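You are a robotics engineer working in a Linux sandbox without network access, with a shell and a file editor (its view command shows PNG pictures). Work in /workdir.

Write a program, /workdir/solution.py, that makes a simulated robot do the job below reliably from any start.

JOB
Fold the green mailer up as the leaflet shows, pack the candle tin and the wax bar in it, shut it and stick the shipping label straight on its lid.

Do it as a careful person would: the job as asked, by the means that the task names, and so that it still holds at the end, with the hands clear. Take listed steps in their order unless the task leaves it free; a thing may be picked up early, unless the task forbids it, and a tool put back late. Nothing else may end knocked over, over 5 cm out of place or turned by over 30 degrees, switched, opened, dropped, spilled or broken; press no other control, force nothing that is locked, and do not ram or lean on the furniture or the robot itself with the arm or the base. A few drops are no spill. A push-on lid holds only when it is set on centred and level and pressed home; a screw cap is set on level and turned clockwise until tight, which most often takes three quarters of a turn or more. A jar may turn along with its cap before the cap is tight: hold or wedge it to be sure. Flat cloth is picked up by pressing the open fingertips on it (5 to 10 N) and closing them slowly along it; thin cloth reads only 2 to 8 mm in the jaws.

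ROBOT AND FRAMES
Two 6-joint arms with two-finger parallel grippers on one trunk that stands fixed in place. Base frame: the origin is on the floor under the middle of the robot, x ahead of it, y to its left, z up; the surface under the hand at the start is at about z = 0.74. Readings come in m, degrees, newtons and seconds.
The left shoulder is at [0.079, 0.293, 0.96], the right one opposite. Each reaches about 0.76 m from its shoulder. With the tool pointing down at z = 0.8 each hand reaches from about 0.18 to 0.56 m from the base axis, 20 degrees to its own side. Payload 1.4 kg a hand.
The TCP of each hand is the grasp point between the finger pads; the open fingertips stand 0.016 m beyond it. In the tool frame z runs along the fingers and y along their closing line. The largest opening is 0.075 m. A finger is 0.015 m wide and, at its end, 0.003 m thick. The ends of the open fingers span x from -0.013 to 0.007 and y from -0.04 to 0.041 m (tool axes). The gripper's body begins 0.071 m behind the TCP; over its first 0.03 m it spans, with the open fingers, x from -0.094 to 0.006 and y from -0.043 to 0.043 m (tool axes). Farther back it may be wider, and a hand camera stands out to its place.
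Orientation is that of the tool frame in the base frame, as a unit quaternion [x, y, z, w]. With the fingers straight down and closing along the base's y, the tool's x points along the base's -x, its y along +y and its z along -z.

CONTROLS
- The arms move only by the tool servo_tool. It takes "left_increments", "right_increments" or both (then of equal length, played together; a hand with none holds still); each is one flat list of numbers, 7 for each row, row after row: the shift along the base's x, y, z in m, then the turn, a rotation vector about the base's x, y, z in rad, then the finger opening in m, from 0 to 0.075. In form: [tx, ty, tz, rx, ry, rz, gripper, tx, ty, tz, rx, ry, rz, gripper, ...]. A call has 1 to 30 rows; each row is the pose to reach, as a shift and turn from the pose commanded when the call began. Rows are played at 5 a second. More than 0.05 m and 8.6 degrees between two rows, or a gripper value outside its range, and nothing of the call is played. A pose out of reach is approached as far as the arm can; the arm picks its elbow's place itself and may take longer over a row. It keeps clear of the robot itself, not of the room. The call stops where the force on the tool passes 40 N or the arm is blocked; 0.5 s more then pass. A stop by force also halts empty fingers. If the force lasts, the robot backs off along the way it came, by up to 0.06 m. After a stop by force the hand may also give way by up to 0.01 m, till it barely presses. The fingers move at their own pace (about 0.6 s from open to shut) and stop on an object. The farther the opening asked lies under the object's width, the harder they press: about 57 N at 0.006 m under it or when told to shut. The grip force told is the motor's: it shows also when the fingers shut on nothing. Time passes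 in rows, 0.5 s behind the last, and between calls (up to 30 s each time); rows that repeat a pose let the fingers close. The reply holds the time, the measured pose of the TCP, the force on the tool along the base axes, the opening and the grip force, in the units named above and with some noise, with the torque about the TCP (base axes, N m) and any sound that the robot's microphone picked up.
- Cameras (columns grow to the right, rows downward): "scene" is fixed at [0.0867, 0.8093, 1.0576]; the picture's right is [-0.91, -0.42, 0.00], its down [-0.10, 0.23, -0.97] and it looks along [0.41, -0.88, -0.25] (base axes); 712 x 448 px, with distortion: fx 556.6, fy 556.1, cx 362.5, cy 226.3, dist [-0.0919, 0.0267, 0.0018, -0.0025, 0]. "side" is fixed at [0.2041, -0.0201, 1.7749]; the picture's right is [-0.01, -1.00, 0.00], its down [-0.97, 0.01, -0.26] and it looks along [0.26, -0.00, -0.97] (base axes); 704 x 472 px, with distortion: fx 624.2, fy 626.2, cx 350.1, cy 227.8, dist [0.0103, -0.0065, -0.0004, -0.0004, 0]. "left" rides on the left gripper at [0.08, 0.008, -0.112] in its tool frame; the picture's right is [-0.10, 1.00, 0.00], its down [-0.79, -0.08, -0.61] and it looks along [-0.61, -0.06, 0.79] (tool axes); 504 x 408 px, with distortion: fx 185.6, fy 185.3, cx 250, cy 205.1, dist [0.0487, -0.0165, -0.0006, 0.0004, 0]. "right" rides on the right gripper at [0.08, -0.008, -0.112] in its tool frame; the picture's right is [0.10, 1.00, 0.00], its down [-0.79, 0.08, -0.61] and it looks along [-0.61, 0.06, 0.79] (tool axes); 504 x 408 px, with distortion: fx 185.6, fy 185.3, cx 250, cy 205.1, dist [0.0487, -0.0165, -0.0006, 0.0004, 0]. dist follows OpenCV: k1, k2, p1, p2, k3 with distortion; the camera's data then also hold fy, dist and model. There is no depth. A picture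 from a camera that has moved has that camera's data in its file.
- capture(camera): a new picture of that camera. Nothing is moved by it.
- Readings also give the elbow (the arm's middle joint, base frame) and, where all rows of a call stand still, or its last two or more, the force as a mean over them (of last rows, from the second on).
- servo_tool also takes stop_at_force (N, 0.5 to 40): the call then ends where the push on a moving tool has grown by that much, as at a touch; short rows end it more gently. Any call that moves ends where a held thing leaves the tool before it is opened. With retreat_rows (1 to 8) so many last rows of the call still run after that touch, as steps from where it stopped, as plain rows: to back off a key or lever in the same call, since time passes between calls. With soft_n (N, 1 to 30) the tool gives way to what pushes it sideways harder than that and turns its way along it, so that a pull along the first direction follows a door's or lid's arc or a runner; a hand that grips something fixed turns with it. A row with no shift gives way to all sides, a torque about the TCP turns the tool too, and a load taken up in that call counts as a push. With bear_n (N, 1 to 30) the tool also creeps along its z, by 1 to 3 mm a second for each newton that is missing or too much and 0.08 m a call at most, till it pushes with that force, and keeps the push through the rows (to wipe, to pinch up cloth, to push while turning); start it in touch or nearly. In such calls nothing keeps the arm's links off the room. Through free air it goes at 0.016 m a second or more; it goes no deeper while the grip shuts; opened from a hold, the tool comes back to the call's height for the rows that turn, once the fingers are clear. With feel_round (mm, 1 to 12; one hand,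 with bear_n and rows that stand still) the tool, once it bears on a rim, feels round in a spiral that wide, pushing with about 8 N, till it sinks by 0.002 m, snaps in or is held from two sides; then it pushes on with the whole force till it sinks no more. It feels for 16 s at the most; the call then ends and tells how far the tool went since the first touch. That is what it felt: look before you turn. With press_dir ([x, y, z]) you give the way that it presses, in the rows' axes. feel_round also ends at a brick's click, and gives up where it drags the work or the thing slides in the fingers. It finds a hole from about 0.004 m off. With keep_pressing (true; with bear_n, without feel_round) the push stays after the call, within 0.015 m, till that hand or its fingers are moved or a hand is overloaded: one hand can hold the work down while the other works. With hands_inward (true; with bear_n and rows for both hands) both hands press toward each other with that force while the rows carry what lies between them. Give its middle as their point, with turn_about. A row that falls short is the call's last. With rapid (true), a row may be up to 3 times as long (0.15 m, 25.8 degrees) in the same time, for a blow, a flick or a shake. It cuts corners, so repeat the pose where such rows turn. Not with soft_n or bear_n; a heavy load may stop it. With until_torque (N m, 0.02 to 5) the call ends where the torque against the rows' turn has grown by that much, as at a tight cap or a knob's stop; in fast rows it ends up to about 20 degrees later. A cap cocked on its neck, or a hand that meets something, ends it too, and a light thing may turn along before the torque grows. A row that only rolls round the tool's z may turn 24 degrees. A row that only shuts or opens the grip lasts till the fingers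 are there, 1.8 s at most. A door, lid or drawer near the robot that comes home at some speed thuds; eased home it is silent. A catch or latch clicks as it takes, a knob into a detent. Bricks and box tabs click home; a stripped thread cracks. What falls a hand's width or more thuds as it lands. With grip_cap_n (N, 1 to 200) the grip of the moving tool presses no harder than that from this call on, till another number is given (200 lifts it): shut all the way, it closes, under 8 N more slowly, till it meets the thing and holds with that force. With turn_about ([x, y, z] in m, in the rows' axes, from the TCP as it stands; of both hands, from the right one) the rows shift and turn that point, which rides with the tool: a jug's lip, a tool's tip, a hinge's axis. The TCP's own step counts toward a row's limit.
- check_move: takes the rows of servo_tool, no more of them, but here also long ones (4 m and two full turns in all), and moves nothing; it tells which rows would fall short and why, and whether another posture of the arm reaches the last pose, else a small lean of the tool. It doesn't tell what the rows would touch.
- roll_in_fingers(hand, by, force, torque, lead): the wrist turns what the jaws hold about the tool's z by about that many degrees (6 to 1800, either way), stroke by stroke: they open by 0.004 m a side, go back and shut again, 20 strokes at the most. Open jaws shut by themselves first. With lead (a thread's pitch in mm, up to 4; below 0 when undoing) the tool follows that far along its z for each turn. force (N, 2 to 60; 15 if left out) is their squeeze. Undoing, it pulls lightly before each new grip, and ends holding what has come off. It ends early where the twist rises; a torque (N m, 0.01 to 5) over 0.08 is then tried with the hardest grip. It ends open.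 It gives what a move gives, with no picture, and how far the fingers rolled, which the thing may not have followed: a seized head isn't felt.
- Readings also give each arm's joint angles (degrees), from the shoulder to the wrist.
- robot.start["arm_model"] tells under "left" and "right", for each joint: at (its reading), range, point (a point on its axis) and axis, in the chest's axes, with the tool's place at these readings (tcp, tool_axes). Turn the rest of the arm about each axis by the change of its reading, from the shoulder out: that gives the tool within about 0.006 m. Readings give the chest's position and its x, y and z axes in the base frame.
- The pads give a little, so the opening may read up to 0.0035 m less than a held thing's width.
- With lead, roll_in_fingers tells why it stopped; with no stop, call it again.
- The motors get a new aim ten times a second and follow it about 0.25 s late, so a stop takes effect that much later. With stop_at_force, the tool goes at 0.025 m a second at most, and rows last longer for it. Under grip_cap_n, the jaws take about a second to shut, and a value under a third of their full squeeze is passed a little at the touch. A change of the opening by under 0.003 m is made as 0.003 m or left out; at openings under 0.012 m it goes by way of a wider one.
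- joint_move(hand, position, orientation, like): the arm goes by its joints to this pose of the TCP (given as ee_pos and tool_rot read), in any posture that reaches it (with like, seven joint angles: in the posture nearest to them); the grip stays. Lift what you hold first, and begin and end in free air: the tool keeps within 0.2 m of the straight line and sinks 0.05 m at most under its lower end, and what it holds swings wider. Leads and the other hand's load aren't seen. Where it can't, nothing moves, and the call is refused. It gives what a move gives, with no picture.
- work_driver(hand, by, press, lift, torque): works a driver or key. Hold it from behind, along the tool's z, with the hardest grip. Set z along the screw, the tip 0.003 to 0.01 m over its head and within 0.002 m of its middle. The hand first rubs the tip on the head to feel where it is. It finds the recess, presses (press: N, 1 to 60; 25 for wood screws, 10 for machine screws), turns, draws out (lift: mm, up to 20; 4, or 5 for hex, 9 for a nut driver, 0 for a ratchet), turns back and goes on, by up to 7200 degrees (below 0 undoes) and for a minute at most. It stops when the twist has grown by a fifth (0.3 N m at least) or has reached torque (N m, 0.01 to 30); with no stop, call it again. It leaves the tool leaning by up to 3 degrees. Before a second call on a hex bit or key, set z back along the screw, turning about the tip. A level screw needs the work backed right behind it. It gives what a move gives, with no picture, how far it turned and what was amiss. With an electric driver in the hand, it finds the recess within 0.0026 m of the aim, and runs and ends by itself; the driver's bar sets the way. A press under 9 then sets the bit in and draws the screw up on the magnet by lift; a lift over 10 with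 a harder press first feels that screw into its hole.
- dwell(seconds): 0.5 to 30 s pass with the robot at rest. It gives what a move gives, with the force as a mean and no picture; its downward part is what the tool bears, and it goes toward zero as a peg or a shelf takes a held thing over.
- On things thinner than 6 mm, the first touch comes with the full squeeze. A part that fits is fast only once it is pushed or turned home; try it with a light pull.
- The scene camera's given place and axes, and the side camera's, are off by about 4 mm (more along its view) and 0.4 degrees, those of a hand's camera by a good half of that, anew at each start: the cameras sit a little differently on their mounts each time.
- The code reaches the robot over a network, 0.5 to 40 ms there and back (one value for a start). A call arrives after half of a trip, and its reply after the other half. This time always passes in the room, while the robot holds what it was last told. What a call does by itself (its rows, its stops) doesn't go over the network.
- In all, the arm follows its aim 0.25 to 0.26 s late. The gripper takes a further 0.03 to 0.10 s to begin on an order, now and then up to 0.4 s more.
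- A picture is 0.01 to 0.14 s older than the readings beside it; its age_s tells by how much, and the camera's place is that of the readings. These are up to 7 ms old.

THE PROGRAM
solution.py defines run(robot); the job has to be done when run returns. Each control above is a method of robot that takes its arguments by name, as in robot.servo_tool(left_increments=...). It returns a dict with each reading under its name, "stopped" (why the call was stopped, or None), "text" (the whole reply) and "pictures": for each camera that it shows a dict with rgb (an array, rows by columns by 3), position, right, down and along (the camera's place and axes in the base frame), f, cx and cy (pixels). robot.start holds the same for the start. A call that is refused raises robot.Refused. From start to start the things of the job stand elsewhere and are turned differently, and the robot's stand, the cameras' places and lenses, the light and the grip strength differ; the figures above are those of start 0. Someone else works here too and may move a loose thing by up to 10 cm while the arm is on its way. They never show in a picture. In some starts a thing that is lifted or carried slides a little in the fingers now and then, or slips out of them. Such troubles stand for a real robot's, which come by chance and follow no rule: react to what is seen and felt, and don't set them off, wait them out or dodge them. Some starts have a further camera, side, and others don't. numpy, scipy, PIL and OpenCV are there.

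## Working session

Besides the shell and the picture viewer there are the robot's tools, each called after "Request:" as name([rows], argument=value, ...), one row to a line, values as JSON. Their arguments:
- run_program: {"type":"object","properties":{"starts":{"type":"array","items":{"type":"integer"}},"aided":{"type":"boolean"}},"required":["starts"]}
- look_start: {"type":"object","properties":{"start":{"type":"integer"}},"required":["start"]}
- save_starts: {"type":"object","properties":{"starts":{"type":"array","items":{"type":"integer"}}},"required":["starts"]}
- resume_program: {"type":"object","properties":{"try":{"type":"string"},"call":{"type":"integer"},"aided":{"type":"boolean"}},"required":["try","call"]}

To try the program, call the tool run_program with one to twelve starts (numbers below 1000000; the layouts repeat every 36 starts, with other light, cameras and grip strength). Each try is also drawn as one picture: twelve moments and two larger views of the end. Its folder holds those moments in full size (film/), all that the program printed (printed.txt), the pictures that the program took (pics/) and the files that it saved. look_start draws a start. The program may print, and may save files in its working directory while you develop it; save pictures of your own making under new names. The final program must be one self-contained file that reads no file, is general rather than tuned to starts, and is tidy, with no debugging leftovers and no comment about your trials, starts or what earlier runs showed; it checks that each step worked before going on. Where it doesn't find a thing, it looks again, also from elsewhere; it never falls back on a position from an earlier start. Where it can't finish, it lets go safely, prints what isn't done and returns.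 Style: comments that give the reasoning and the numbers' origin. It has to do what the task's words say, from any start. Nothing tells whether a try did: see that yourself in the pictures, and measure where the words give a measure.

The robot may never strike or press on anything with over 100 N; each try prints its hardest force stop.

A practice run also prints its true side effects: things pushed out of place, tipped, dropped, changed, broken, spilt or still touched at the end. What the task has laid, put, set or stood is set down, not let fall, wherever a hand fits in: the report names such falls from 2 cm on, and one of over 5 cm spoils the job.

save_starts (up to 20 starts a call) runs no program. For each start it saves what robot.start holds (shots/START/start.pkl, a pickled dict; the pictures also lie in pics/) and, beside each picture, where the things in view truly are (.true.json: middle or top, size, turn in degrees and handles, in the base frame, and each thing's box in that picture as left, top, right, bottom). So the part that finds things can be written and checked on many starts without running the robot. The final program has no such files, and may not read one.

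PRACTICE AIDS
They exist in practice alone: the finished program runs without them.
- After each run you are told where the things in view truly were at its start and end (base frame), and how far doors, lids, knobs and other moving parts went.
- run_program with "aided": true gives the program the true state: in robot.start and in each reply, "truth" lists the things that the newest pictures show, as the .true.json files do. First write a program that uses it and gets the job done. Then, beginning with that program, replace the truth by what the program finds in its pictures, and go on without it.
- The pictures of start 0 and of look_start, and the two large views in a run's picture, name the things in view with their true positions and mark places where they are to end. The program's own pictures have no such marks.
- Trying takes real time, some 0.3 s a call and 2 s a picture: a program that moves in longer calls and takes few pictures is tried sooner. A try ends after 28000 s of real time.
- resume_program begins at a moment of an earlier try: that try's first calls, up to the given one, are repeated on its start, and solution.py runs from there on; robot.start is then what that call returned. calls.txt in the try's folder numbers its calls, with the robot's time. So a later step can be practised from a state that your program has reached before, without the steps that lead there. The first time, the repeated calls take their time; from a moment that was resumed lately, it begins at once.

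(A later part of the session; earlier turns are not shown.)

```bash
cd /workdir; cat src/a_model.py src/c_move.py
```

```text
"""Fold the green mailer, pack it, shut it and label it.

Lengths are in mm and angles in degrees, except at the robot's interface.  The box frame has
its origin under the middle of the floor panel, u towards the lid, v to the left, z up.
"""
import re
from collections import namedtuple

import cv2
import numpy as np
from scipy.ndimage import map_coordinates
from scipy.spatial.transform import Rotation

L, R = "left", "right"
SIGN = {L: 1, R: -1}
OTHER = {L: R, R: L}
X, Y, Z = np.eye(3)
TABLE = 740.0


class Trouble(Exception):
    """A step did not work and could not be put right."""


def vec(*a):
    return np.array(a, float)


def unit(a):
    return a / np.linalg.norm(a, axis=-1, keepdims=True)


def sin(a):
    return np.sin(np.radians(a))


def cos(a):
    return np.cos(np.radians(a))


def rot(v):
    """Matrix of a rotation vector in degrees."""
    return cv2.Rodrigues(np.radians(v))[0]


def rotvec(m):
    return np.degrees(Rotation.from_matrix(m).as_rotvec())


# ------------------------------------------------------------------------------ the blank

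def blank_panels():
    """(name, parent, point on the crease, direction away from it, outline) of each panel.

    The outlines were measured in rectified hand-camera pictures of the flat blank.
    """
    def whole(half):
        return half + [(u, -v) for u, v in half[::-1]]

    panels = [
        ("floor", None, (0, 0), (1, 0), whole([(46.5, 93), (-46.5, 93)])),
        ("front", "floor", (-46.5, 0), (-1, 0),
         whole([(-46.5, 90), (-109.5, 90), (-109.5, 11), (-101, 7), (-98.5, 0.1)])),
        ("back", "floor", (46.5, 0), (1, 0), whole([(109.5, 90), (46.5, 90)])),
        ("lid", "back", (109.5, 0), (1, 0), whole([(199, 82.5), (109.5, 82.5)])),
        ("tuck", "lid", (199, 0), (1, 0),
         whole([(255, 57), (253.5, 64.7), (249, 71), (242.7, 75.5), (235, 77), (199, 77)])),
    ]
    ear = [(106, 90), (106, 108), (91, 132), (52, 132), (50, 128), (50, 90)]
    wing = [(191, 82.5), (173, 136), (148, 136), (136, 127), (125, 115), (116, 100), (111, 82.5)]
    for side, s in SIGN.items():
        for name, parent, v0, outline in (
                ("front ear", "front", 90, [(-u, v) for u, v in ear[::-1]]),
                ("back ear", "back", 90, ear),
                ("wing", "lid", 82.5, wing),
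                ("outer", "floor", 93, [(48, 93), (48, 156), (-48, 156), (-48, 93)]),
                ("top", side + " outer", 156, [(44, 156), (44, 163), (-44, 163), (-44, 156)]),
                ("inner", side + " top", 163, [(44, 163), (41.5, 224), (-41.5, 224), (-44, 163)])):
            panels.append((f"{side} {name}", parent, (0, s * v0), (0, s),
                           [(u, s * v) for u, v in outline[::s]]))
    return panels


PANELS = blank_panels()
PANEL = {p[0]: k for k, p in enumerate(PANELS)}
HALF_CARD = 1.5
CHART_ZERO = 260


def blank_chart():
    """The flat blank as a picture of panel numbers, a pixel a mm, -1 where there is no card."""
    chart = np.full((2 * CHART_ZERO, 2 * CHART_ZERO), -1, np.int16)
    for k, panel in enumerate(PANELS):
        corners = np.round((np.array(panel[4])[:, ::-1] + CHART_ZERO) * 16).astype(np.int32)
        cv2.fillPoly(chart, [corners], k, shift=4)
    return chart


def blank_rim(spacing=4.0):
    """Points along the panels' borders: panel number, place and outward direction."""
    rim = []
    for k, panel in enumerate(PANELS):
        corners = np.c_[panel[4], np.zeros(len(panel[4]))]
        for a, b in zip(corners, np.roll(corners, -1, 0)):
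            n = int(np.linalg.norm(b - a) / spacing)
            rim += [(k, a + (b - a) * (i + 1) / (n + 1), np.cross(unit(b - a), Z))
                    for i in range(n if n > 1 else 0)]
    return [np.array(column) for column in zip(*rim)]


CHART = blank_chart()
RIM_PANEL, RIM, RIM_OUT = blank_rim()


def panel_poses(box, creases):
    """Rotation and shift that take each panel from the flat blank into the base frame."""
    turn = rot(box[5] * Z) @ rot(vec(box[3], box[4], 0))
    turns, shifts = [turn], [box[:3] + HALF_CARD * turn[:, 2]]
    for (_, parent, point, (du, dv), _), angle in zip(PANELS[1:], creases):
        k, point = PANEL[parent], vec(*point, 0)
        turns.append(turns[k] @ rot(angle * vec(dv, -du, 0)))
        shifts.append(shifts[k] + (turns[k] - turns[-1]) @ point)
    return np.array(turns), np.array(shifts)


def meets_card(eye, rays, poses):
    """Which of these lines of sight meet the card."""
    hit = np.zeros(len(rays), bool)
    for k, (turn, shift) in enumerate(zip(*poses)):
        start, way = (eye - shift) @ turn, rays @ turn
        for face in (-HALF_CARD, HALF_CARD):
            far = (face - start[2]) / (way[:, 2] + 1e-12)
            uv = start[:2] + far[:, None] * way[:, :2] + CHART_ZERO + 0.5
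            uv = np.clip(uv, 0, 2 * CHART_ZERO - 1).astype(int)
            hit |= (far > 0) & (CHART[uv[:, 0], uv[:, 1]] == k)
    return hit


# ------------------------------------------------------------------------------ the arms

TIP = vec(0, 0, 16)


def joint_axes(hand, place, turn):
    """Axes of the six joints and a point on each, with the tool at this pose.

    The link lengths are those of the robot's arm model; the elbow is always up.
    """
    shoulder = vec(60, 300 * SIGN[hand], 960)
    wrist = place + turn @ vec(-44, 0, -166.6)
    out = unit((wrist - shoulder) * vec(1, 1, 0))
    across = np.cross(Z, out)
    down = unit(turn[:, 2] - (turn[:, 2] @ across) * across)
    upper, lower = shoulder + 20 * out, wrist - 74 * down
    span = np.linalg.norm(lower - upper)
    bend = np.arccos(np.clip((264 ** 2 + span ** 2 - 252.2 ** 2) / (2 * 264 * span), -1, 1))
    elbow = upper + 264 * rot(-np.degrees(bend) * across) @ unit(lower - upper)
    axes = [Z, across, across, across, np.cross(down, across), turn[:, 2]]
    return np.array(axes), np.array([shoulder, upper, elbow, lower, wrist, wrist])


def bent(axes, points, errors):
    """Rotation and shift of the hand when the joints are off by these errors."""
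    turn, shift = np.eye(3), np.zeros(3)
    for axis, point, error in list(zip(axes, points, errors))[::-1]:
        step = rot(axis * error)
        turn, shift = step @ turn, step @ (shift - point) + point
    return turn, shift


def strain(axes, points, tip, force):
    """By how much the soft joints lag their command when the fingertips push with this force."""
    stiffness = vec(4, 3.5, 2.5, 0.35, 0.3, 0.16)  # N m a degree, from the readings under load
    return np.cross(axes, tip - points) @ force / 1000 / stiffness


def overshot(hand, place, turn, force):
    """The command that makes the fingertips push with this force at this pose."""
    axes, points = joint_axes(hand, place, turn)
    extra, shift = bent(axes, points, strain(axes, points, place + turn @ TIP, force))
    return extra @ place + shift, extra @ turn


# ------------------------------------------------------------------------------ moving

# TCP, orientation, opening, and the force in N that the fingertips push with there.
Way = namedtuple("Way", "place turn gap load")
MOST_TRIM = vec(12, 12, 10, 4, 4, 4)


def tool(hand, side=0, ahead=0, twist=0):
    """Orientation of a hand that points down, its wrist leaning to its own side and back.

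    With twist 0 the jaws close along v and the fingers' broad backs face the lid; with twist 90
    they close along u and the backs face the other hand.
    """
    s = SIGN[hand]
    return rot(-ahead * Y) @ rot(-s * side * X) @ rot(-s * twist * Z) @ np.diag([-1.0, 1, -1])


class Frame:
    """A level frame on the table: where the box is, or where it is to be."""

    def __init__(self, x, y, yaw=0.0, lift=0.0):
        self.origin, self.yaw, self.turn = vec(x, y, TABLE + lift), yaw, rot(yaw * Z)
        self.u, self.v = self.turn[:, 0], self.turn[:, 1]

    def at(self, u, v, z=0):
        return self.origin + self.turn @ vec(u, v, z)

    def local(self, point):
        return (point - self.origin) @ self.turn

    def shifted(self, u=0, v=0, z=0):
        x, y, height = self.at(u, v, z)
        return Frame(x, y, self.yaw, height - TABLE)

    def pose(self, point, turn, gap, part=TIP, load=(0, 0, 0)):
        """Waypoint that has this part of the tool at this point."""
        return Way(self.at(*point) - self.turn @ turn @ part, self.turn @ turn, gap,
                   self.turn @ vec(*load))


class Rig:
    """The robot's controls, in true poses."""

    def __init__(self, robot):
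        self.robot = robot
        self.read, self.force, self.width, self.holds = {}, {}, {}, {}
        self.clicks, self.trim = 0, {hand: np.zeros(6) for hand in SIGN}
        self.note(robot.start)
        self.belief = Belief(self.read)
        self.aim = {hand: (*self.read[hand], self.width[hand]) for hand in SIGN}
        self.goal = {hand: Way(*self.aim[hand], np.zeros(3)) for hand in SIGN}
        self.fixed = [name for name in robot.start["pictures"] if name not in SIGN]

    def note(self, reply):
        self.reply = reply
        self.clicks += "click" in str(reply.get("heard"))
        for hand in SIGN:
            self.read[hand] = (1000 * vec(*reply[hand + "_ee_pos"]),
                               Rotation.from_quat(reply[hand + "_tool_rot"]).as_matrix())
            self.force[hand] = vec(*reply[hand + "_force"])
            self.width[hand] = 1000 * reply[hand + "_finger_gap"]

    def point(self, hand, part=TIP):
        """Where this part of the tool truly is."""
        place, turn = self.belief.true_pose(hand, *self.read[hand], self.goal[hand].load)
        return place + turn @ part

    def box(self):
        return Frame(self.belief["x"], self.belief["y"], self.belief["yaw"])

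    def play(self, ways, step=30.0, **options):
        """Take the hands through these waypoints, as read, together; tells if they got through."""
        rows = {hand: [self.aim[hand]] for hand in ways}
        for goals in zip(*ways.values()):
            self.goal.update(zip(ways, goals))
            legs = {}
            for hand, goal in zip(ways, goals):
                place, turn = overshot(hand, goal.place, goal.turn, goal.load)
                last = rows[hand][-1]
                legs[hand] = place - last[0], rotvec(turn @ last[1].T), goal.gap - last[2]
            count = 1 + int(max(max(np.linalg.norm(shift) / step, np.linalg.norm(turn) / 7)
                                for shift, turn, _ in legs.values()))
            for hand, (shift, turn, opening) in legs.items():
                place, first, gap = rows[hand][-1]
                rows[hand] += [(place + f * shift, rot(f * turn) @ first, gap + f * opening)
                               for f in np.arange(1, count + 1) / count]
        return self.send({hand: rows[hand][1:] for hand in ways}, options)

    def send(self, rows, options):
        """Play these (place, turn, opening) rows, in as many calls as it takes."""
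        while any(rows.values()):
            for hand in rows:
                place, turn, _ = self.aim[hand]
                options[hand + "_increments"] = [
                    float(x) for row in rows[hand][:30]
                    for x in (*(row[0] - place) / 1000, *np.radians(rotvec(row[1] @ turn.T)),
                              np.clip(row[2] / 1000, 0, 0.075))]
                self.aim[hand] = rows[hand][:30][-1]
            self.note(self.robot.servo_tool(**options))
            stop, done = self.reply["stopped"], 30
            if stop:  # both arms now take their measured pose for their command
                wanted = dict(self.aim)
                self.aim = {hand: (*self.read[hand], self.aim[hand][2]) for hand in SIGN}
                row = re.search(r"row (\d+) \((\w+) hand\): the held thing left", stop)
                if not row or row[2] in self.holds:
                    self.goal = {hand: Way(*self.aim[hand], np.zeros(3)) for hand in SIGN}
                    return False
                # Card that was only caught between the jaws has come free: go on.
                count, done = len(next(iter(rows.values()))), max(0, int(row[1]) - 2)
                rows = {hand: rows.get(hand, [wanted[hand]] * count) for hand in SIGN}
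            rows = {hand: rows[hand][done:] for hand in rows}
        return True

    def as_read(self, hand, way):
        return Way(*self.belief.read_pose(hand, way.place, way.turn, way.load), way.gap, way.load)

    def move(self, ways, **options):
        """Take the hands through these true waypoints: {hand: [Way, ...]}."""
        self.trim.update({hand: np.zeros(6) for hand in ways})
        return self.play({hand: [self.as_read(hand, way) for way in ways[hand]] for hand in ways},
                         **options)

    def nudge(self, hand, shift=0.0, **changes):
        """Go on from the last waypoint by this shift, or with another gap or load."""
        goal = self.goal[hand]
        return self.play({hand: [goal._replace(place=goal.place + shift, **changes)]})

    def track(self, ways, gain=0.6, **options):
        """Like move, but each waypoint makes up for part of the lag at the one before.

        Friction and weight leave the tool up to 10 mm behind.  Only for light pushes.
        """
        for step in zip(*ways.values()):
            aims = {hand: self.as_read(hand, way) for hand, way in zip(ways, step)}
            if not self.play({hand: [aim._replace(place=aim.place + self.trim[hand][:3],
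                                                  turn=rot(self.trim[hand][3:]) @ aim.turn)]
                              for hand, aim in aims.items()}, **options):
                return False
            for hand, aim in aims.items():
                lag = np.r_[aim.place - self.read[hand][0], rotvec(aim.turn @ self.read[hand][1].T)]
                self.trim[hand] = (self.trim[hand] + gain * lag).clip(-MOST_TRIM, MOST_TRIM)
            tline(*aims)  #dbg
        return True

    def settle(self, goals, rounds=2):
        """Go to these poses in free air, and make up for the lag."""
        self.trim.update({hand: np.zeros(6) for hand in goals})
        self.track({hand: [way] * (1 + rounds) for hand, way in goals.items()}, 0.8)

    def press(self, hand, force, step=1.5, most=21):
        """Lower a hand in small steps till it touches, then press down with this force."""
        for _ in range(int(most / step)):
            self.nudge(hand, -step * Z)
            if self.force[hand][2] > 6.5:  # going down through free air reads 2 to 4 N
                place, turn = self.read[hand]
                return self.play({hand: [Way(place, turn, self.goal[hand].gap, -force * Z)]})
        return False

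    def picture(self, camera):
        pic = Picture(camera, self.robot.capture(camera=camera)["pictures"][camera])
        if camera in SIGN:
            self.belief.take_in(pic, *self.read[camera], self.goal[camera].load)
        else:
            self.belief.take_in(pic)
        return pic

    def look(self, *cameras, slid=0.0):
        """Fit the box in new pictures; it may have slid by so many mm since the last ones."""
        self.belief.loosen("box", vec(slid, slid, 0, 0, 0, slid / 3))
        pics = [self.picture(camera) for camera in cameras]
        self.belief.fit(pics)
        return pics
```

```bash
cd /workdir; cat src/d_job.py
```

```text
# ------------------------------------------------------------------------------ the job

SHUT = 3  # opening at which the fingers act as one without squeezing each other
LEANING = 68  # the front wall, while the sides are rolled: from 76 on its ears prop the wall tops
CORNER = vec(6, 0, 16)  # of the fingertips, on the side away from their broad backs
PACKING = 37  # lean at which the hand, flaring out behind the fingertips, fits between wall and lid


class Job(Rig):

    def find_box(self):
        pics = [self.picture(camera) for camera in self.fixed]
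        (x, y, yaw), _ = find_blank(pics)
        self.belief.expect("box", (x, y, TABLE, 0, 0, yaw), (8, 8, 0.3, 0.2, 0.2, 3))
        self.belief.fit(pics)
        self.look(L)
        self.look(R)

    def drag(self, goal):
        """Slide the flat blank with a fingertip on each outer wall."""
        def spots(f, z, load=(0, 0, 0)):
            return {h: f.pose((0, SIGN[h] * 125, z), tool(h, 10, 0, 30), SHUT, load=load) for h in SIGN}

        self.move({h: [way] for h, way in spots(self.box(), 45).items()})
        self.look(L, R)
        f = self.box()
        self.settle(spots(f, 8), 1)
        for hand in SIGN:
            self.press(hand, 8)
        shift, turn = goal.origin - f.origin, goal.yaw - f.yaw
        ways = {}
        for hand in SIGN:
            start, ways[hand] = self.goal[hand], []
            for share in np.linspace(0, 1, 8):
                swing = (rot(share * turn * Z) - np.eye(3)) @ f.v * SIGN[hand] * 125
                way = unit(shift + np.radians(turn) * np.cross(Z, f.v) * SIGN[hand] * 125)
                ways[hand].append(start._replace(place=start.place + share * shift + swing,
                                                 load=start.load + 6 * way))
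        self.play(ways, step=8)
        st('drag', L, R)  #dbg
        self.play({h: [self.goal[h]._replace(load=0 * Z)] for h in SIGN})
        self.play({h: [self.goal[h]._replace(place=self.goal[h].place + 35 * Z)] for h in SIGN})
        self.belief.expect("box", (*goal.origin, 0, 0, goal.yaw), (8, 8, 0.3, 0.2, 0.2, 3))
        self.look(L, R, *self.fixed)

    def wall_grip(self, f, wall, floor=0, load=(0, 0, 0), gap=0, hand=None):
        """A hand's hold on the front wall, with wall and floor at these angles to the table."""
        hand = hand or self.holder
        v, up = self.holds.get(hand, (45 if hand == R else 58, 36))
        point = (vec(46.5, SIGN[hand] * v, HALF_CARD) - 93 * vec(cos(floor), 0, -sin(floor))
                 - up * vec(cos(wall), 0, -sin(wall)))
        return f.pose(point, tool(hand, 38, 90 - wall, 90), gap, CORNER, load)

    def steer(self, *poses):
        """Take the hand that holds the front wall through these (frame, wall, press) poses."""
        self.move({self.holder: [self.wall_grip(f, wall, load=-press * Z) for f, wall, press in poses]})

    def follow(self, *cameras):
        """The box is where the hand holds it; pictures tell the rest."""
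        hand = self.holder
        v, up = self.holds[hand]
        across = SIGN[hand] * (self.point(hand, Y) - self.point(hand, 0 * Y))
        yaw, wall = np.degrees(np.arctan2(across[1], across[0])), np.degrees(np.arccos(across[2]))
        origin = self.point(hand, CORNER) - rot(yaw * Z) @ vec(-46.5 - up * cos(wall), SIGN[hand] * v, 0)
        self.belief.expect("front", wall, 2)
        self.belief.loosen("back", 5)
        self.belief.loosen("lid", 1.5)
        self.belief.expect("box", (*origin[:2], TABLE, 0, 0, yaw), (4, 4, 1, 0.8, 0.8, 2))
        self.look(*cameras)

    def let_go(self, hand):
        del self.holds[hand]
        self.nudge(hand, load=0 * Z, gap=26)
        self.nudge(hand, -55 * self.goal[hand].turn[:, 2])

    def prise_ear(self):
        """Bend the right front ear up by its edge, while the left hand holds the floor down."""
        hold, turn, pad = tool(L, 32, 0, 30), tool(R, 10), vec(0, -15, 16)
        f = self.box()
        self.move({L: [f.pose((0, 25, 30), hold, SHUT)], R: [f.pose((-73, -139, 20), turn, 30, pad)]})
        self.look(L, R, slid=2)
        self.settle({L: self.box().pose((0, 25, 8), hold, SHUT)}, 1)
        self.press(L, 15)
        self.look(R, slid=2)
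        f = self.box()
        self.settle({R: f.pose((-73, -136.5, 4), turn, 30, pad)})
        self.press(R, 5, 1)
        start, pull = self.goal[R], self.goal[L]._replace(load=-15 * Z - 7 * f.v)
        self.play({L: [pull._replace(place=pull.place - 19 * f.v)]}, step=3)
        st('pull', R, L)  #dbg

        def edge(angle, push, down=0):
            along = cos(angle) * f.v - sin(angle) * Z
            return start._replace(place=start.place + 42 * (f.v - along), load=push * along - down * Z)

        self.play({R: [edge(0, 17, 6)]}, step=6)
        st('pre', R, L)  #dbg
        self.play({R: [edge(angle, 17) for angle in (0, 3, 6, 10, 15, 20, 25, 30, 35, 40, 45, 50)]}, step=3)
        st('e50', R, L)  #dbg
        self.nudge(L, 12 * f.v, load=-17 * Z)
        self.play({R: [edge(35, 8), edge(25, 0)]}, step=8)
        self.nudge(R, -18 * f.v + 15 * Z)
        self.belief.expect("right front ear", 17, 8)
        self.look(R, slid=5)
        mark()  #dbg

    def start_front(self):
        """Raise the front wall by its ear until it stays clear of the table."""
        def pad(f, reach, wall=0, gap=24, height=None):
            point = vec(-32, -90 - reach * cos(42), reach * sin(42) if height is None else height)
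            return f.pose(vec(-46.5, 0, 0) + rot(wall * Y) @ point, 
                          rot(wall * Y) @ tool(R, 45) @ rot(-(3 + wall / 3) * Y), gap, vec(0, -gap / 2, 16),
                          wall / 8 * vec(sin(wall), 0, cos(wall)))

        f = self.box()
        self.settle({R: pad(f, 70, height=6)})
        self.move({R: [pad(f, 50, height=3.5), pad(f, 25, height=6), pad(f, 18, height=9)]}, step=8)
        st('under', R, L)  #dbg
        self.move({R: [pad(f, 18, gap=6)]})
        self.nudge(R, gap=0)
        st('grip', R, L)  #dbg
        self.move({R: [pad(f, 18, wall, 0) for wall in (12, 24, 36, 50)]})
        st('w55', R, L)  #dbg
        self.move({R: [pad(f, 18, wall, 0) for wall in (35, 18)]})
        self.nudge(R, gap=20)
        self.nudge(R, -35 * self.goal[R].turn[:, 2])
        st('off', R, L)  #dbg
        self.belief.expect("front", 22, 8)
        self.belief.expect("right front ear", 20, 10)

    def take_front(self, upto):
        """Hook a finger behind the front wall's edge, push the wall up and grip it."""
        turn = tool(R, 38, 10, 90)

        def pad(f, angle, depth, push=0, gap=70):
            along, across = vec(cos(angle), 0, -sin(angle)), vec(sin(angle), 0, cos(angle))
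            return f.pose(vec(-46.5, -45, 0) - 63 * along, turn, gap, vec(6, gap / 2, 16 - depth),
                          push * along + (1.5 + angle / 22) * across * (depth > 0))

        angle = self.belief["front"]
        self.move({R: [pad(self.box().shifted(-8, -50), angle, -45), pad(self.box().shifted(-8), angle, -20)]})
        self.look(R, "scene", slid=4)
        mark()  #dbg
        f, angle = self.box(), self.belief["front"]
        if angle < 8:
            raise Trouble("the front wall stayed down")
        depth = min(63 * sin(angle) - 3, 12)
        self.settle({R: pad(f.shifted(-8), angle, depth)._replace(load=0 * Z)}, 1)
        steps = [(a, depth, 7, 70) for a in (angle, angle + 5, 30, 37, 45) if angle <= a <= 45]
        steps += [(55, 17, 4, 60), (upto - 12, 22, 0, 45), (upto - 4, 26, 0, 28), (upto, 28, 0, 14)]
        self.move({R: [pad(f, max(a, angle), *rest) for a, *rest in steps]}, step=7)
        st('s80', R)  #dbg
        self.move({R: [self.wall_grip(f, upto, gap=4, hand=R)]})
        self.grip_front(R, upto)

    def grip_front(self, hand, wall):
        self.play({hand: [self.goal[hand]._replace(gap=0)]}, grip_cap_n=200)
        st('grip', hand)  #dbg
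        _, v, z = self.box().local(self.point(hand, CORNER))
        self.holder, self.holds[hand] = hand, (abs(v), z / sin(wall))

    def raise_front(self):
        self.take_front(80)
        self.nudge(L, load=0 * Z)
        self.nudge(L, 25 * Z + 10 * self.box().v)
        self.follow(L, R, *self.fixed)
        mark()  #dbg

    def raise_back(self):
        """Hold the lid down and carry the floor up and over it."""
        self.steer((Frame(352, self.belief["y"]), 80, 3))
        self.follow(L, *self.fixed)
        f, hold = self.box(), tool(L, 45, 0, 45)
        self.move({L: [f.pose((155, 50, 30), hold, SHUT)]})
        self.settle({L: f.pose((155, 50, 10), hold, SHUT)}, 1)
        self.press(L, 18)

        def over(floor, pushing=True):
            along, across = vec(cos(floor), 0, -sin(floor)), vec(sin(floor), 0, cos(floor))
            return self.wall_grip(f, 80 + 0.22 * floor, floor, 3 * along + pushing * floor / 13 * across)

        self.move({R: [over(a) for a in (15, 30, 45, 60, 75, 90)]})
        st('b90', R, L)  #dbg
        self.move({R: [over(a) for a in (102, 112)]})
        st('b114', R, L)  #dbg
        self.move({R: [over(a, False) for a in (100, 85, 70, 55)]})
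        self.nudge(L, load=0 * Z)
        self.play({L: [self.goal[L]._replace(place=self.goal[L].place + shift)
                       for shift in (15 * Z + 10 * f.v, 60 * Z + 130 * f.v)]})
        st('off', R, L)  #dbg
        self.move({R: [over(a, False) for a in (40, 20)] + [self.wall_grip(f, 80)]})
        self.move({R: [self.wall_grip(f, a, load=(70 - a) / 7 * Z) for a in (92, 104, 117)]})
        st('over', R)  #dbg
        self.move({R: [self.wall_grip(f, a, load=-3 * Z) for a in (104, 90, LEANING)]})
        st('back', R)  #dbg
        self.belief.expect("back", 49, 8)
        self.belief.loosen("lid", 5)
        self.follow(L, *self.fixed)
        mark()  #dbg

    def fold_ears(self, hand):
        """Push both ears of a side round with one fingertip, far enough for them to stay."""
        s = SIGN[hand]
        for wall, end in (("front", -1), ("back", 1)):
            def behind(ear, reach=27, off=6, force=0, up=0):
                angle = self.belief[wall] + (end > 0) * min(ear / 6, 6)
                hinge, inward = vec(end * cos(angle), 0, sin(angle)), vec(-end * sin(angle), 0, cos(angle))
                along, face = cos(ear) * s * Y + sin(ear) * inward, sin(ear) * s * Y - cos(ear) * inward
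                point = vec(end * 46.5, s * 90, up) + (20 if end > 0 else 26) * hinge + reach * along + off * face
                turn = tool(hand, 42, min(25, ear / 2.4)) if end > 0 else tool(hand, 28, max(0, 18 - ear / 5), -60)
                return self.box().pose(point, turn, SHUT, load=-force * face)

            off, up = (26, 9) if end > 0 else (20, 4)
            self.move({hand: [behind(0, 70, 20, up=55)]})
            self.follow(hand, *self.fixed)
            self.track({hand: [behind(0, reach, off, up=up) for reach in (60, 42, 27)]
                        + [behind(ear, force=1.5) for ear in range(0, 141, 20)]})
            self.move({hand: [behind(90), behind(70, off=14), behind(60, 45, 25, up=50)]})
            self.belief.expect(f"{hand} {wall} ear", 68, 8)
        mark()  #dbg

    def finger(self, f, hand, v, z, lean, gap=SHUT, push=(0, 0)):
        """The tip of the inner finger at this place across a side wall."""
        s = SIGN[hand]
        return f.pose((-5, s * v, z), tool(hand, lean), gap, vec(0, -s * gap / 2, 16), (0, s * push[0], push[1]))

    def raise_outer(self, hand):
        """Lift the box, and set it down with the side flap on a finger."""
        f, holder = self.box(), self.holder
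        aside = f.shifted(v=-60 * SIGN[hand], z=115)
        self.move({holder: [self.wall_grip(f.shifted(z=60), 66), self.wall_grip(aside, 66)],
                   hand: [self.finger(f, hand, 205, z, 45) for z in (110, 80)]})
        self.track({holder: [self.wall_grip(g, 66) for g in (aside, f.shifted(z=115))]
                    + [self.wall_grip(f.shifted(z=z), LEANING) for z in (78, 46, 20, 9, 8, 8)],
                    hand: [self.finger(f, hand, *row) for row in (
                        (205, 28, 45), (200, 28, 45), (180, 25, 45), (160, 25, 45), (148, 28, 45),
                        (137, 38, 45), (120, 48, 42), (101, 54, 38, SHUT, (-1, 0)))]})
        self.press(holder, 6, 2)

    def roll(self, hand, last):
        """Roll the inner wall over the ears."""
        def sweep(*rows):
            self.follow()
            self.track({hand: [self.finger(self.box(), hand, *row) for row in rows]}, step=10)

        mark()  #dbg
        self.turn_front(*((85, 101, 91) if last else (84,)))
        sweep((99, 106, 35), (79, 105, 30, SHUT, (-1, 0)), (63, 97, 22, 46), (51, 82, 16, 62))
        if not last:
            self.turn_front(LEANING)
        sweep((48, 65, 12, 58), (48, 51, 10, 53), (50, 38, 7, 48), (54, 26, 4, 42), (62, 18, 1, 33),
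              (72, 17, 0, 23), (79, 22, -1, 18))
        self.latch(hand)

    def turn_front(self, *angles):
        """Turn the front wall about its crease, from where the hand now presses it down."""
        self.follow()
        f, start = self.box(), self.goal[self.holder]
        hinge, ways = start.place + f.at(-46.5, 0, HALF_CARD) - self.point(self.holder, 0 * Z), []
        for angle in angles:
            turn = rot((angle - self.belief["front"]) * f.v)
            ways.append(start._replace(place=hinge + turn @ (start.place - hinge), turn=turn @ start.turn))
        self.play({self.holder: ways})
        st('turned', self.holder)  #dbg

    def latch(self, hand):
        """Click the inner wall's tab into the floor.

        A firm pinch drags the tab across the floor to its slot.  A light one then lets the pads
        slide, so that they pull the inner wall down beside the outer one.
        """
        clicks = self.clicks
        for _ in range(3):
            for gap, cap in ((0, 16), (14, 16), (0, 6)):
                self.track({hand: [self.finger(self.box(), hand, 90 - gap / 2, 26, -2, gap)]}, grip_cap_n=cap)
                st('pinch', hand)  #dbg
            for _ in range(7):
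                if self.clicks == clicks:
                    self.nudge(hand, -2.5 * Z, load=-7 * Z)
                    st('down', hand)  #dbg
            self.nudge(hand, load=0 * Z, gap=18)
            if self.clicks > clicks:
                break
        else:
            raise Trouble(f"the {hand} tab did not click")
        for part, angle in (("outer", 89.5), ("top", 80), ("inner", 99), ("front ear", 89), ("back ear", 89)):
            self.belief.expect(f"{hand} {part}", angle, 1)
        self.nudge(hand, gap=26)
        self.nudge(hand, 75 * Z)
        mark()  #dbg

    def fold_side(self, hand, place, last=False):
        self.steer((place, LEANING, 3))
        self.follow()
        self.fold_ears(hand)
        self.follow(hand, *self.fixed)
        self.raise_outer(hand)
        self.roll(hand, last)

    def change_hands(self):
        """Pass the front wall from the right hand to the left."""
        def over(height):
            way = self.wall_grip(self.box(), self.belief["front"], gap=26, hand=L)
            return way._replace(place=way.place - height * way.turn[:, 2])

        self.move({L: [self.box().pose((-30, 130, 110), tool(L, 30, 10, 45), 26), over(60)]})
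        self.follow(L, *self.fixed)
        self.settle({L: over(0)}, 1)
        self.grip_front(L, self.belief["front"])
        self.let_go(R)
        self.nudge(L, load=-3 * Z)
        self.move({R: [self.box().pose((-70, -150, 110), tool(R, 30, 10, 0), SHUT)]})
        mark()  #dbg

    def stand_back(self):
        """Push the back wall upright from behind, where its ears snap under the wall tops.

        The lid's crease would give way before that, so the last push is made on the wall itself.
        """
        def behind(wall, high, v=62, off=7, lean=10, force=0):
            along, across = vec(cos(wall), 0, sin(wall)), vec(sin(wall), 0, -cos(wall))
            return self.box().pose(vec(46.5, -v, HALF_CARD) + high * along + off * across,
                                   tool(R, 55, lean), SHUT, load=-force * across)

        self.steer((Frame(350, self.belief["y"]), 90, 5))
        self.follow(R, *self.fixed)
        wall = self.belief["back"]
        self.move({R: [self.finger(self.box(), R, 170, 130, 45), behind(wall, 165, 175, 35)]})
        self.track({R: [behind(wall, 165, 120, 35), behind(wall, 165, 62, 30)]
                    + [behind(angle, 165) for angle in np.linspace(wall, 72, 3)]
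                    + [behind(74, high, lean=lean) for high, lean in ((130, 0), (95, -10), (60, -15))]})
        self.nudge(self.holder, load=self.goal[self.holder].load + 5 * self.box().u)
        for angle in (80, 86, 92, 98, 104):
            self.track({R: [behind(angle, 58, lean=-10, force=7)]}, 0)
        self.leave_back()

    def leave_back(self):
        self.nudge(self.holder, load=-3 * Z)
        self.move({R: [self.box().pose(point, tool(R, 55, -5), SHUT) for point in ((65, -66, 60), (75, -150, 110))]})
        self.belief.expect("back", 91, 1)
        self.belief.expect("lid", 0, 4)
        self.follow(R, *self.fixed)

    def at_wing(self, hand, wing, gap, reach=30, lid=0, up=56, off=0):
        """The near fingertip on the outer face of a wing; the far one is behind the lid."""
        s = SIGN[hand]
        point = vec(-reach * sin(wing) + off * cos(wing), s * (82.5 + reach * cos(wing) + off * sin(wing)), up)
        return self.box().pose(vec(45, 0, 64.5) + rot(-lid * Y) @ point, tool(hand, 55, 0.7 * lid, 90), gap,
                               vec(-6, -s * gap / 2, 16))

    def crease_wing(self, hand):
        """Push a wing round, then pinch it flat against the lid, so that it stays well folded."""
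        self.move({hand: [self.at_wing(hand, 0, 20, 80, up=100), self.at_wing(hand, 0, 20, 75, off=25)]})
        self.settle({hand: self.at_wing(hand, 0, 20, off=25)}, 1)
        self.track({hand: [self.at_wing(hand, wing, gap, off=4) for wing, gap in (
            (0, 20), (30, 30), (60, 45), (90, 48), (120, 42), (145, 32), (165, 20), (174, 10))]})
        self.play({hand: [self.goal[hand]._replace(gap=0)]}, grip_cap_n=20)
        st('pinch', hand)  #dbg
        if hand == L: self.robot.dwell(seconds=15)  #dbg
        self.track({hand: [self.at_wing(hand, wing, gap, off=4) for wing, gap in ((150, 32), (120, 44), (90, 50), (60, 50))]})
        self.move({hand: [self.at_wing(hand, 20, 50, 60, up=70)]})
        self.belief.expect(f"{hand} wing", 92, 3)

    def pick(self, spot, width):
        """Take a thing up with the left hand, which leans as it will have to in the box."""
        def grip(z, gap):
            return spot.pose((2, 0, z), tool(L, 0, PACKING), gap)

        self.move({L: [grip(110, 75), grip(45, 75)]})
        self.track({L: [grip(z, min(width + 24, 75)) for z in (45, 25, 10, 9)]})
        self.play({L: [self.goal[L]._replace(gap=0)]}, grip_cap_n=20)
        st('pick', L)  #dbg
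        self.track({L: [grip(z, 0) for z in (30, 105)]})

    def place(self, v, width):
        def grip(u, z, gap=0):
            return self.box().pose((u, v, z), tool(L, 0, PACKING), gap)

        self.track({L: [grip(-15, 110)]})
        self.look(L, *self.fixed, slid=3)
        self.track({L: [grip(4, z) for z in (95, 90, 70, 45, 22)]})
        self.press(L, 1)
        st('down', L)  #dbg
        self.nudge(L, gap=width + 7)
        self.track({L: [grip(2, 35, width + 7), grip(-5, 70, width + 7), grip(-15, 110, width + 7)]})
        self.look(L, *self.fixed, slid=5)

    def at_tuck(self, hand, lid, tuck, reach, gap, ahead=None, side=0, press=0):
        """Fingertips so far along the tuck flap; side 1 means the near one, 0 their middle."""
        s, up = SIGN[hand], rot(-lid * Y) @ Z
        point = vec(45, s * 15, 64.5) + 89.5 * up + rot(-(lid + tuck) * Y) @ vec(3 * side, 0, reach)
        turn = tool(hand, 32, lid + tuck if ahead is None else ahead, 90)
        return self.box().pose(point, turn, gap, vec(3 * side, -side * s * gap / 2, 16), -press * up)

    def hold_tuck(self, hand):
        """Steady the box by the upright tuck flap."""
        self.move({hand: [self.at_tuck(hand, 0, 0, 85, 40)]})
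        self.look(hand, *self.fixed, slid=3)
        self.track({hand: [self.at_tuck(hand, 0, 0, reach, 40) for reach in (70, 45, 22, 22)]})
        self.play({hand: [self.goal[hand]._replace(gap=0)]}, grip_cap_n=30)
        self.nudge(hand, load=-3 * Z)
        st('tuck', hand)  #dbg

    def leave(self, hand, gap=26, by=55):
        self.nudge(hand, load=0 * Z, gap=gap)
        self.nudge(hand, -by * self.goal[hand].turn[:, 2])

    def fold_tuck(self, hand):
        """Bend the held tuck flap over, then push it down and pinch it flat against the lid.

        Pushed on its face, the flap would fold the lid down with it.  So it is first pushed on its
        edge, towards the lid's crease, with the underside of a finger.
        """
        def on_edge(tuck, above=0):
            way = self.at_tuck(hand, 3, tuck, 56, SHUT, 70)
            return way._replace(place=way.place + 16 * way.turn[:, 2] + (8 + above) * Z)

        self.move({hand: [self.at_tuck(hand, -tuck / 10, tuck, 22, 0, press=2) for tuck in (20, 40, 60, 75, 84)]})
        st('bent', hand)  #dbg
        self.move({hand: [self.at_tuck(hand, 0, tuck, 22, 0, press=4) for tuck in (60, 38)]}, step=5)
        st('back', hand)  #dbg
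        self.leave(hand, 36, 60)
        self.belief.expect("tuck", 37, 6)
        self.belief.loosen("lid", 3)
        self.look(hand, *self.fixed, slid=5)
        mark()  #dbg
        tuck = self.belief["tuck"]
        self.move({hand: [on_edge(tuck, 25)]})
        self.track({hand: [on_edge(tuck, 12), on_edge(tuck, 4)] + [on_edge(a) for a in np.linspace(tuck + 10, 85, 4)]
                    + [self.at_tuck(hand, 0, a, 38, gap, ahead, 1) for a, gap, ahead in (
                        (100, SHUT, 65), (110, 18, 50), (120, 36, 32), (130, 46, 15), (142, 34, 5))]})
        self.track({hand: [self.clasp(hand, 0)]})
        st('pinch', hand)  #dbg

    def clasp(self, hand, lid, press=0):
        """The jaws round the lid and the tuck flap, which they keep folded by 155 degrees."""
        turn = rot(-lid * Y)
        return self.box().pose(vec(45, SIGN[hand] * 15, 64.5) + turn @ vec(-7, 0, 57), tool(hand, 32, lid, 90), 17,
                               load=-press * turn @ Z)

    def on_lid(self, hand, lid, above=0, press=0):
        point = vec(45, SIGN[hand] * 50, 64.5) + rot(-lid * Y) @ vec(HALF_CARD + above, 0, 74)
        return self.box().pose(point, tool(hand, 22, 0), SHUT, vec(0, SIGN[hand] * 3, 16), -press * Z)

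    def shut(self, hand):
        """Bring the lid down with the flap pinched under it, and let the flap open inside the box."""
        other = OTHER[hand]
        self.belief.expect("tuck", 155, 4)
        self.belief.loosen("lid", 6)
        self.look(hand, *self.fixed, slid=8)
        mark()  #dbg
        self.track({hand: [self.clasp(hand, lid, 2) for lid in (0, 15, 30, 42, 55, 65)]}, step=8)
        st('lid', hand)  #dbg
        self.belief.expect("lid", 64, 6)
        self.move({other: [self.box().pose((-10, SIGN[other] * v, z), tool(other, 22), SHUT) for v, z in ((130, 150), (60, 135))]})
        self.look(other, *self.fixed, slid=8)
        mark()  #dbg
        lid = self.belief["lid"]
        self.track({other: [self.on_lid(other, lid, above) for above in (15, 5, -1)]})
        st('on', L, R)  #dbg
        self.track({hand: [self.at_tuck(hand, lid, tuck, reach, gap, lid - back, 1) for tuck, reach, gap, back in (
            (135, 34, 30, 6), (108, 26, 38, 18), (65, 38, 38, 28))]})
        st('left', L, R)  #dbg
        self.track({other: [self.on_lid(other, lid, press=2) for lid in (74, 81, 87)]})
        self.press(other, 8)
        st('shut', other)  #dbg
```

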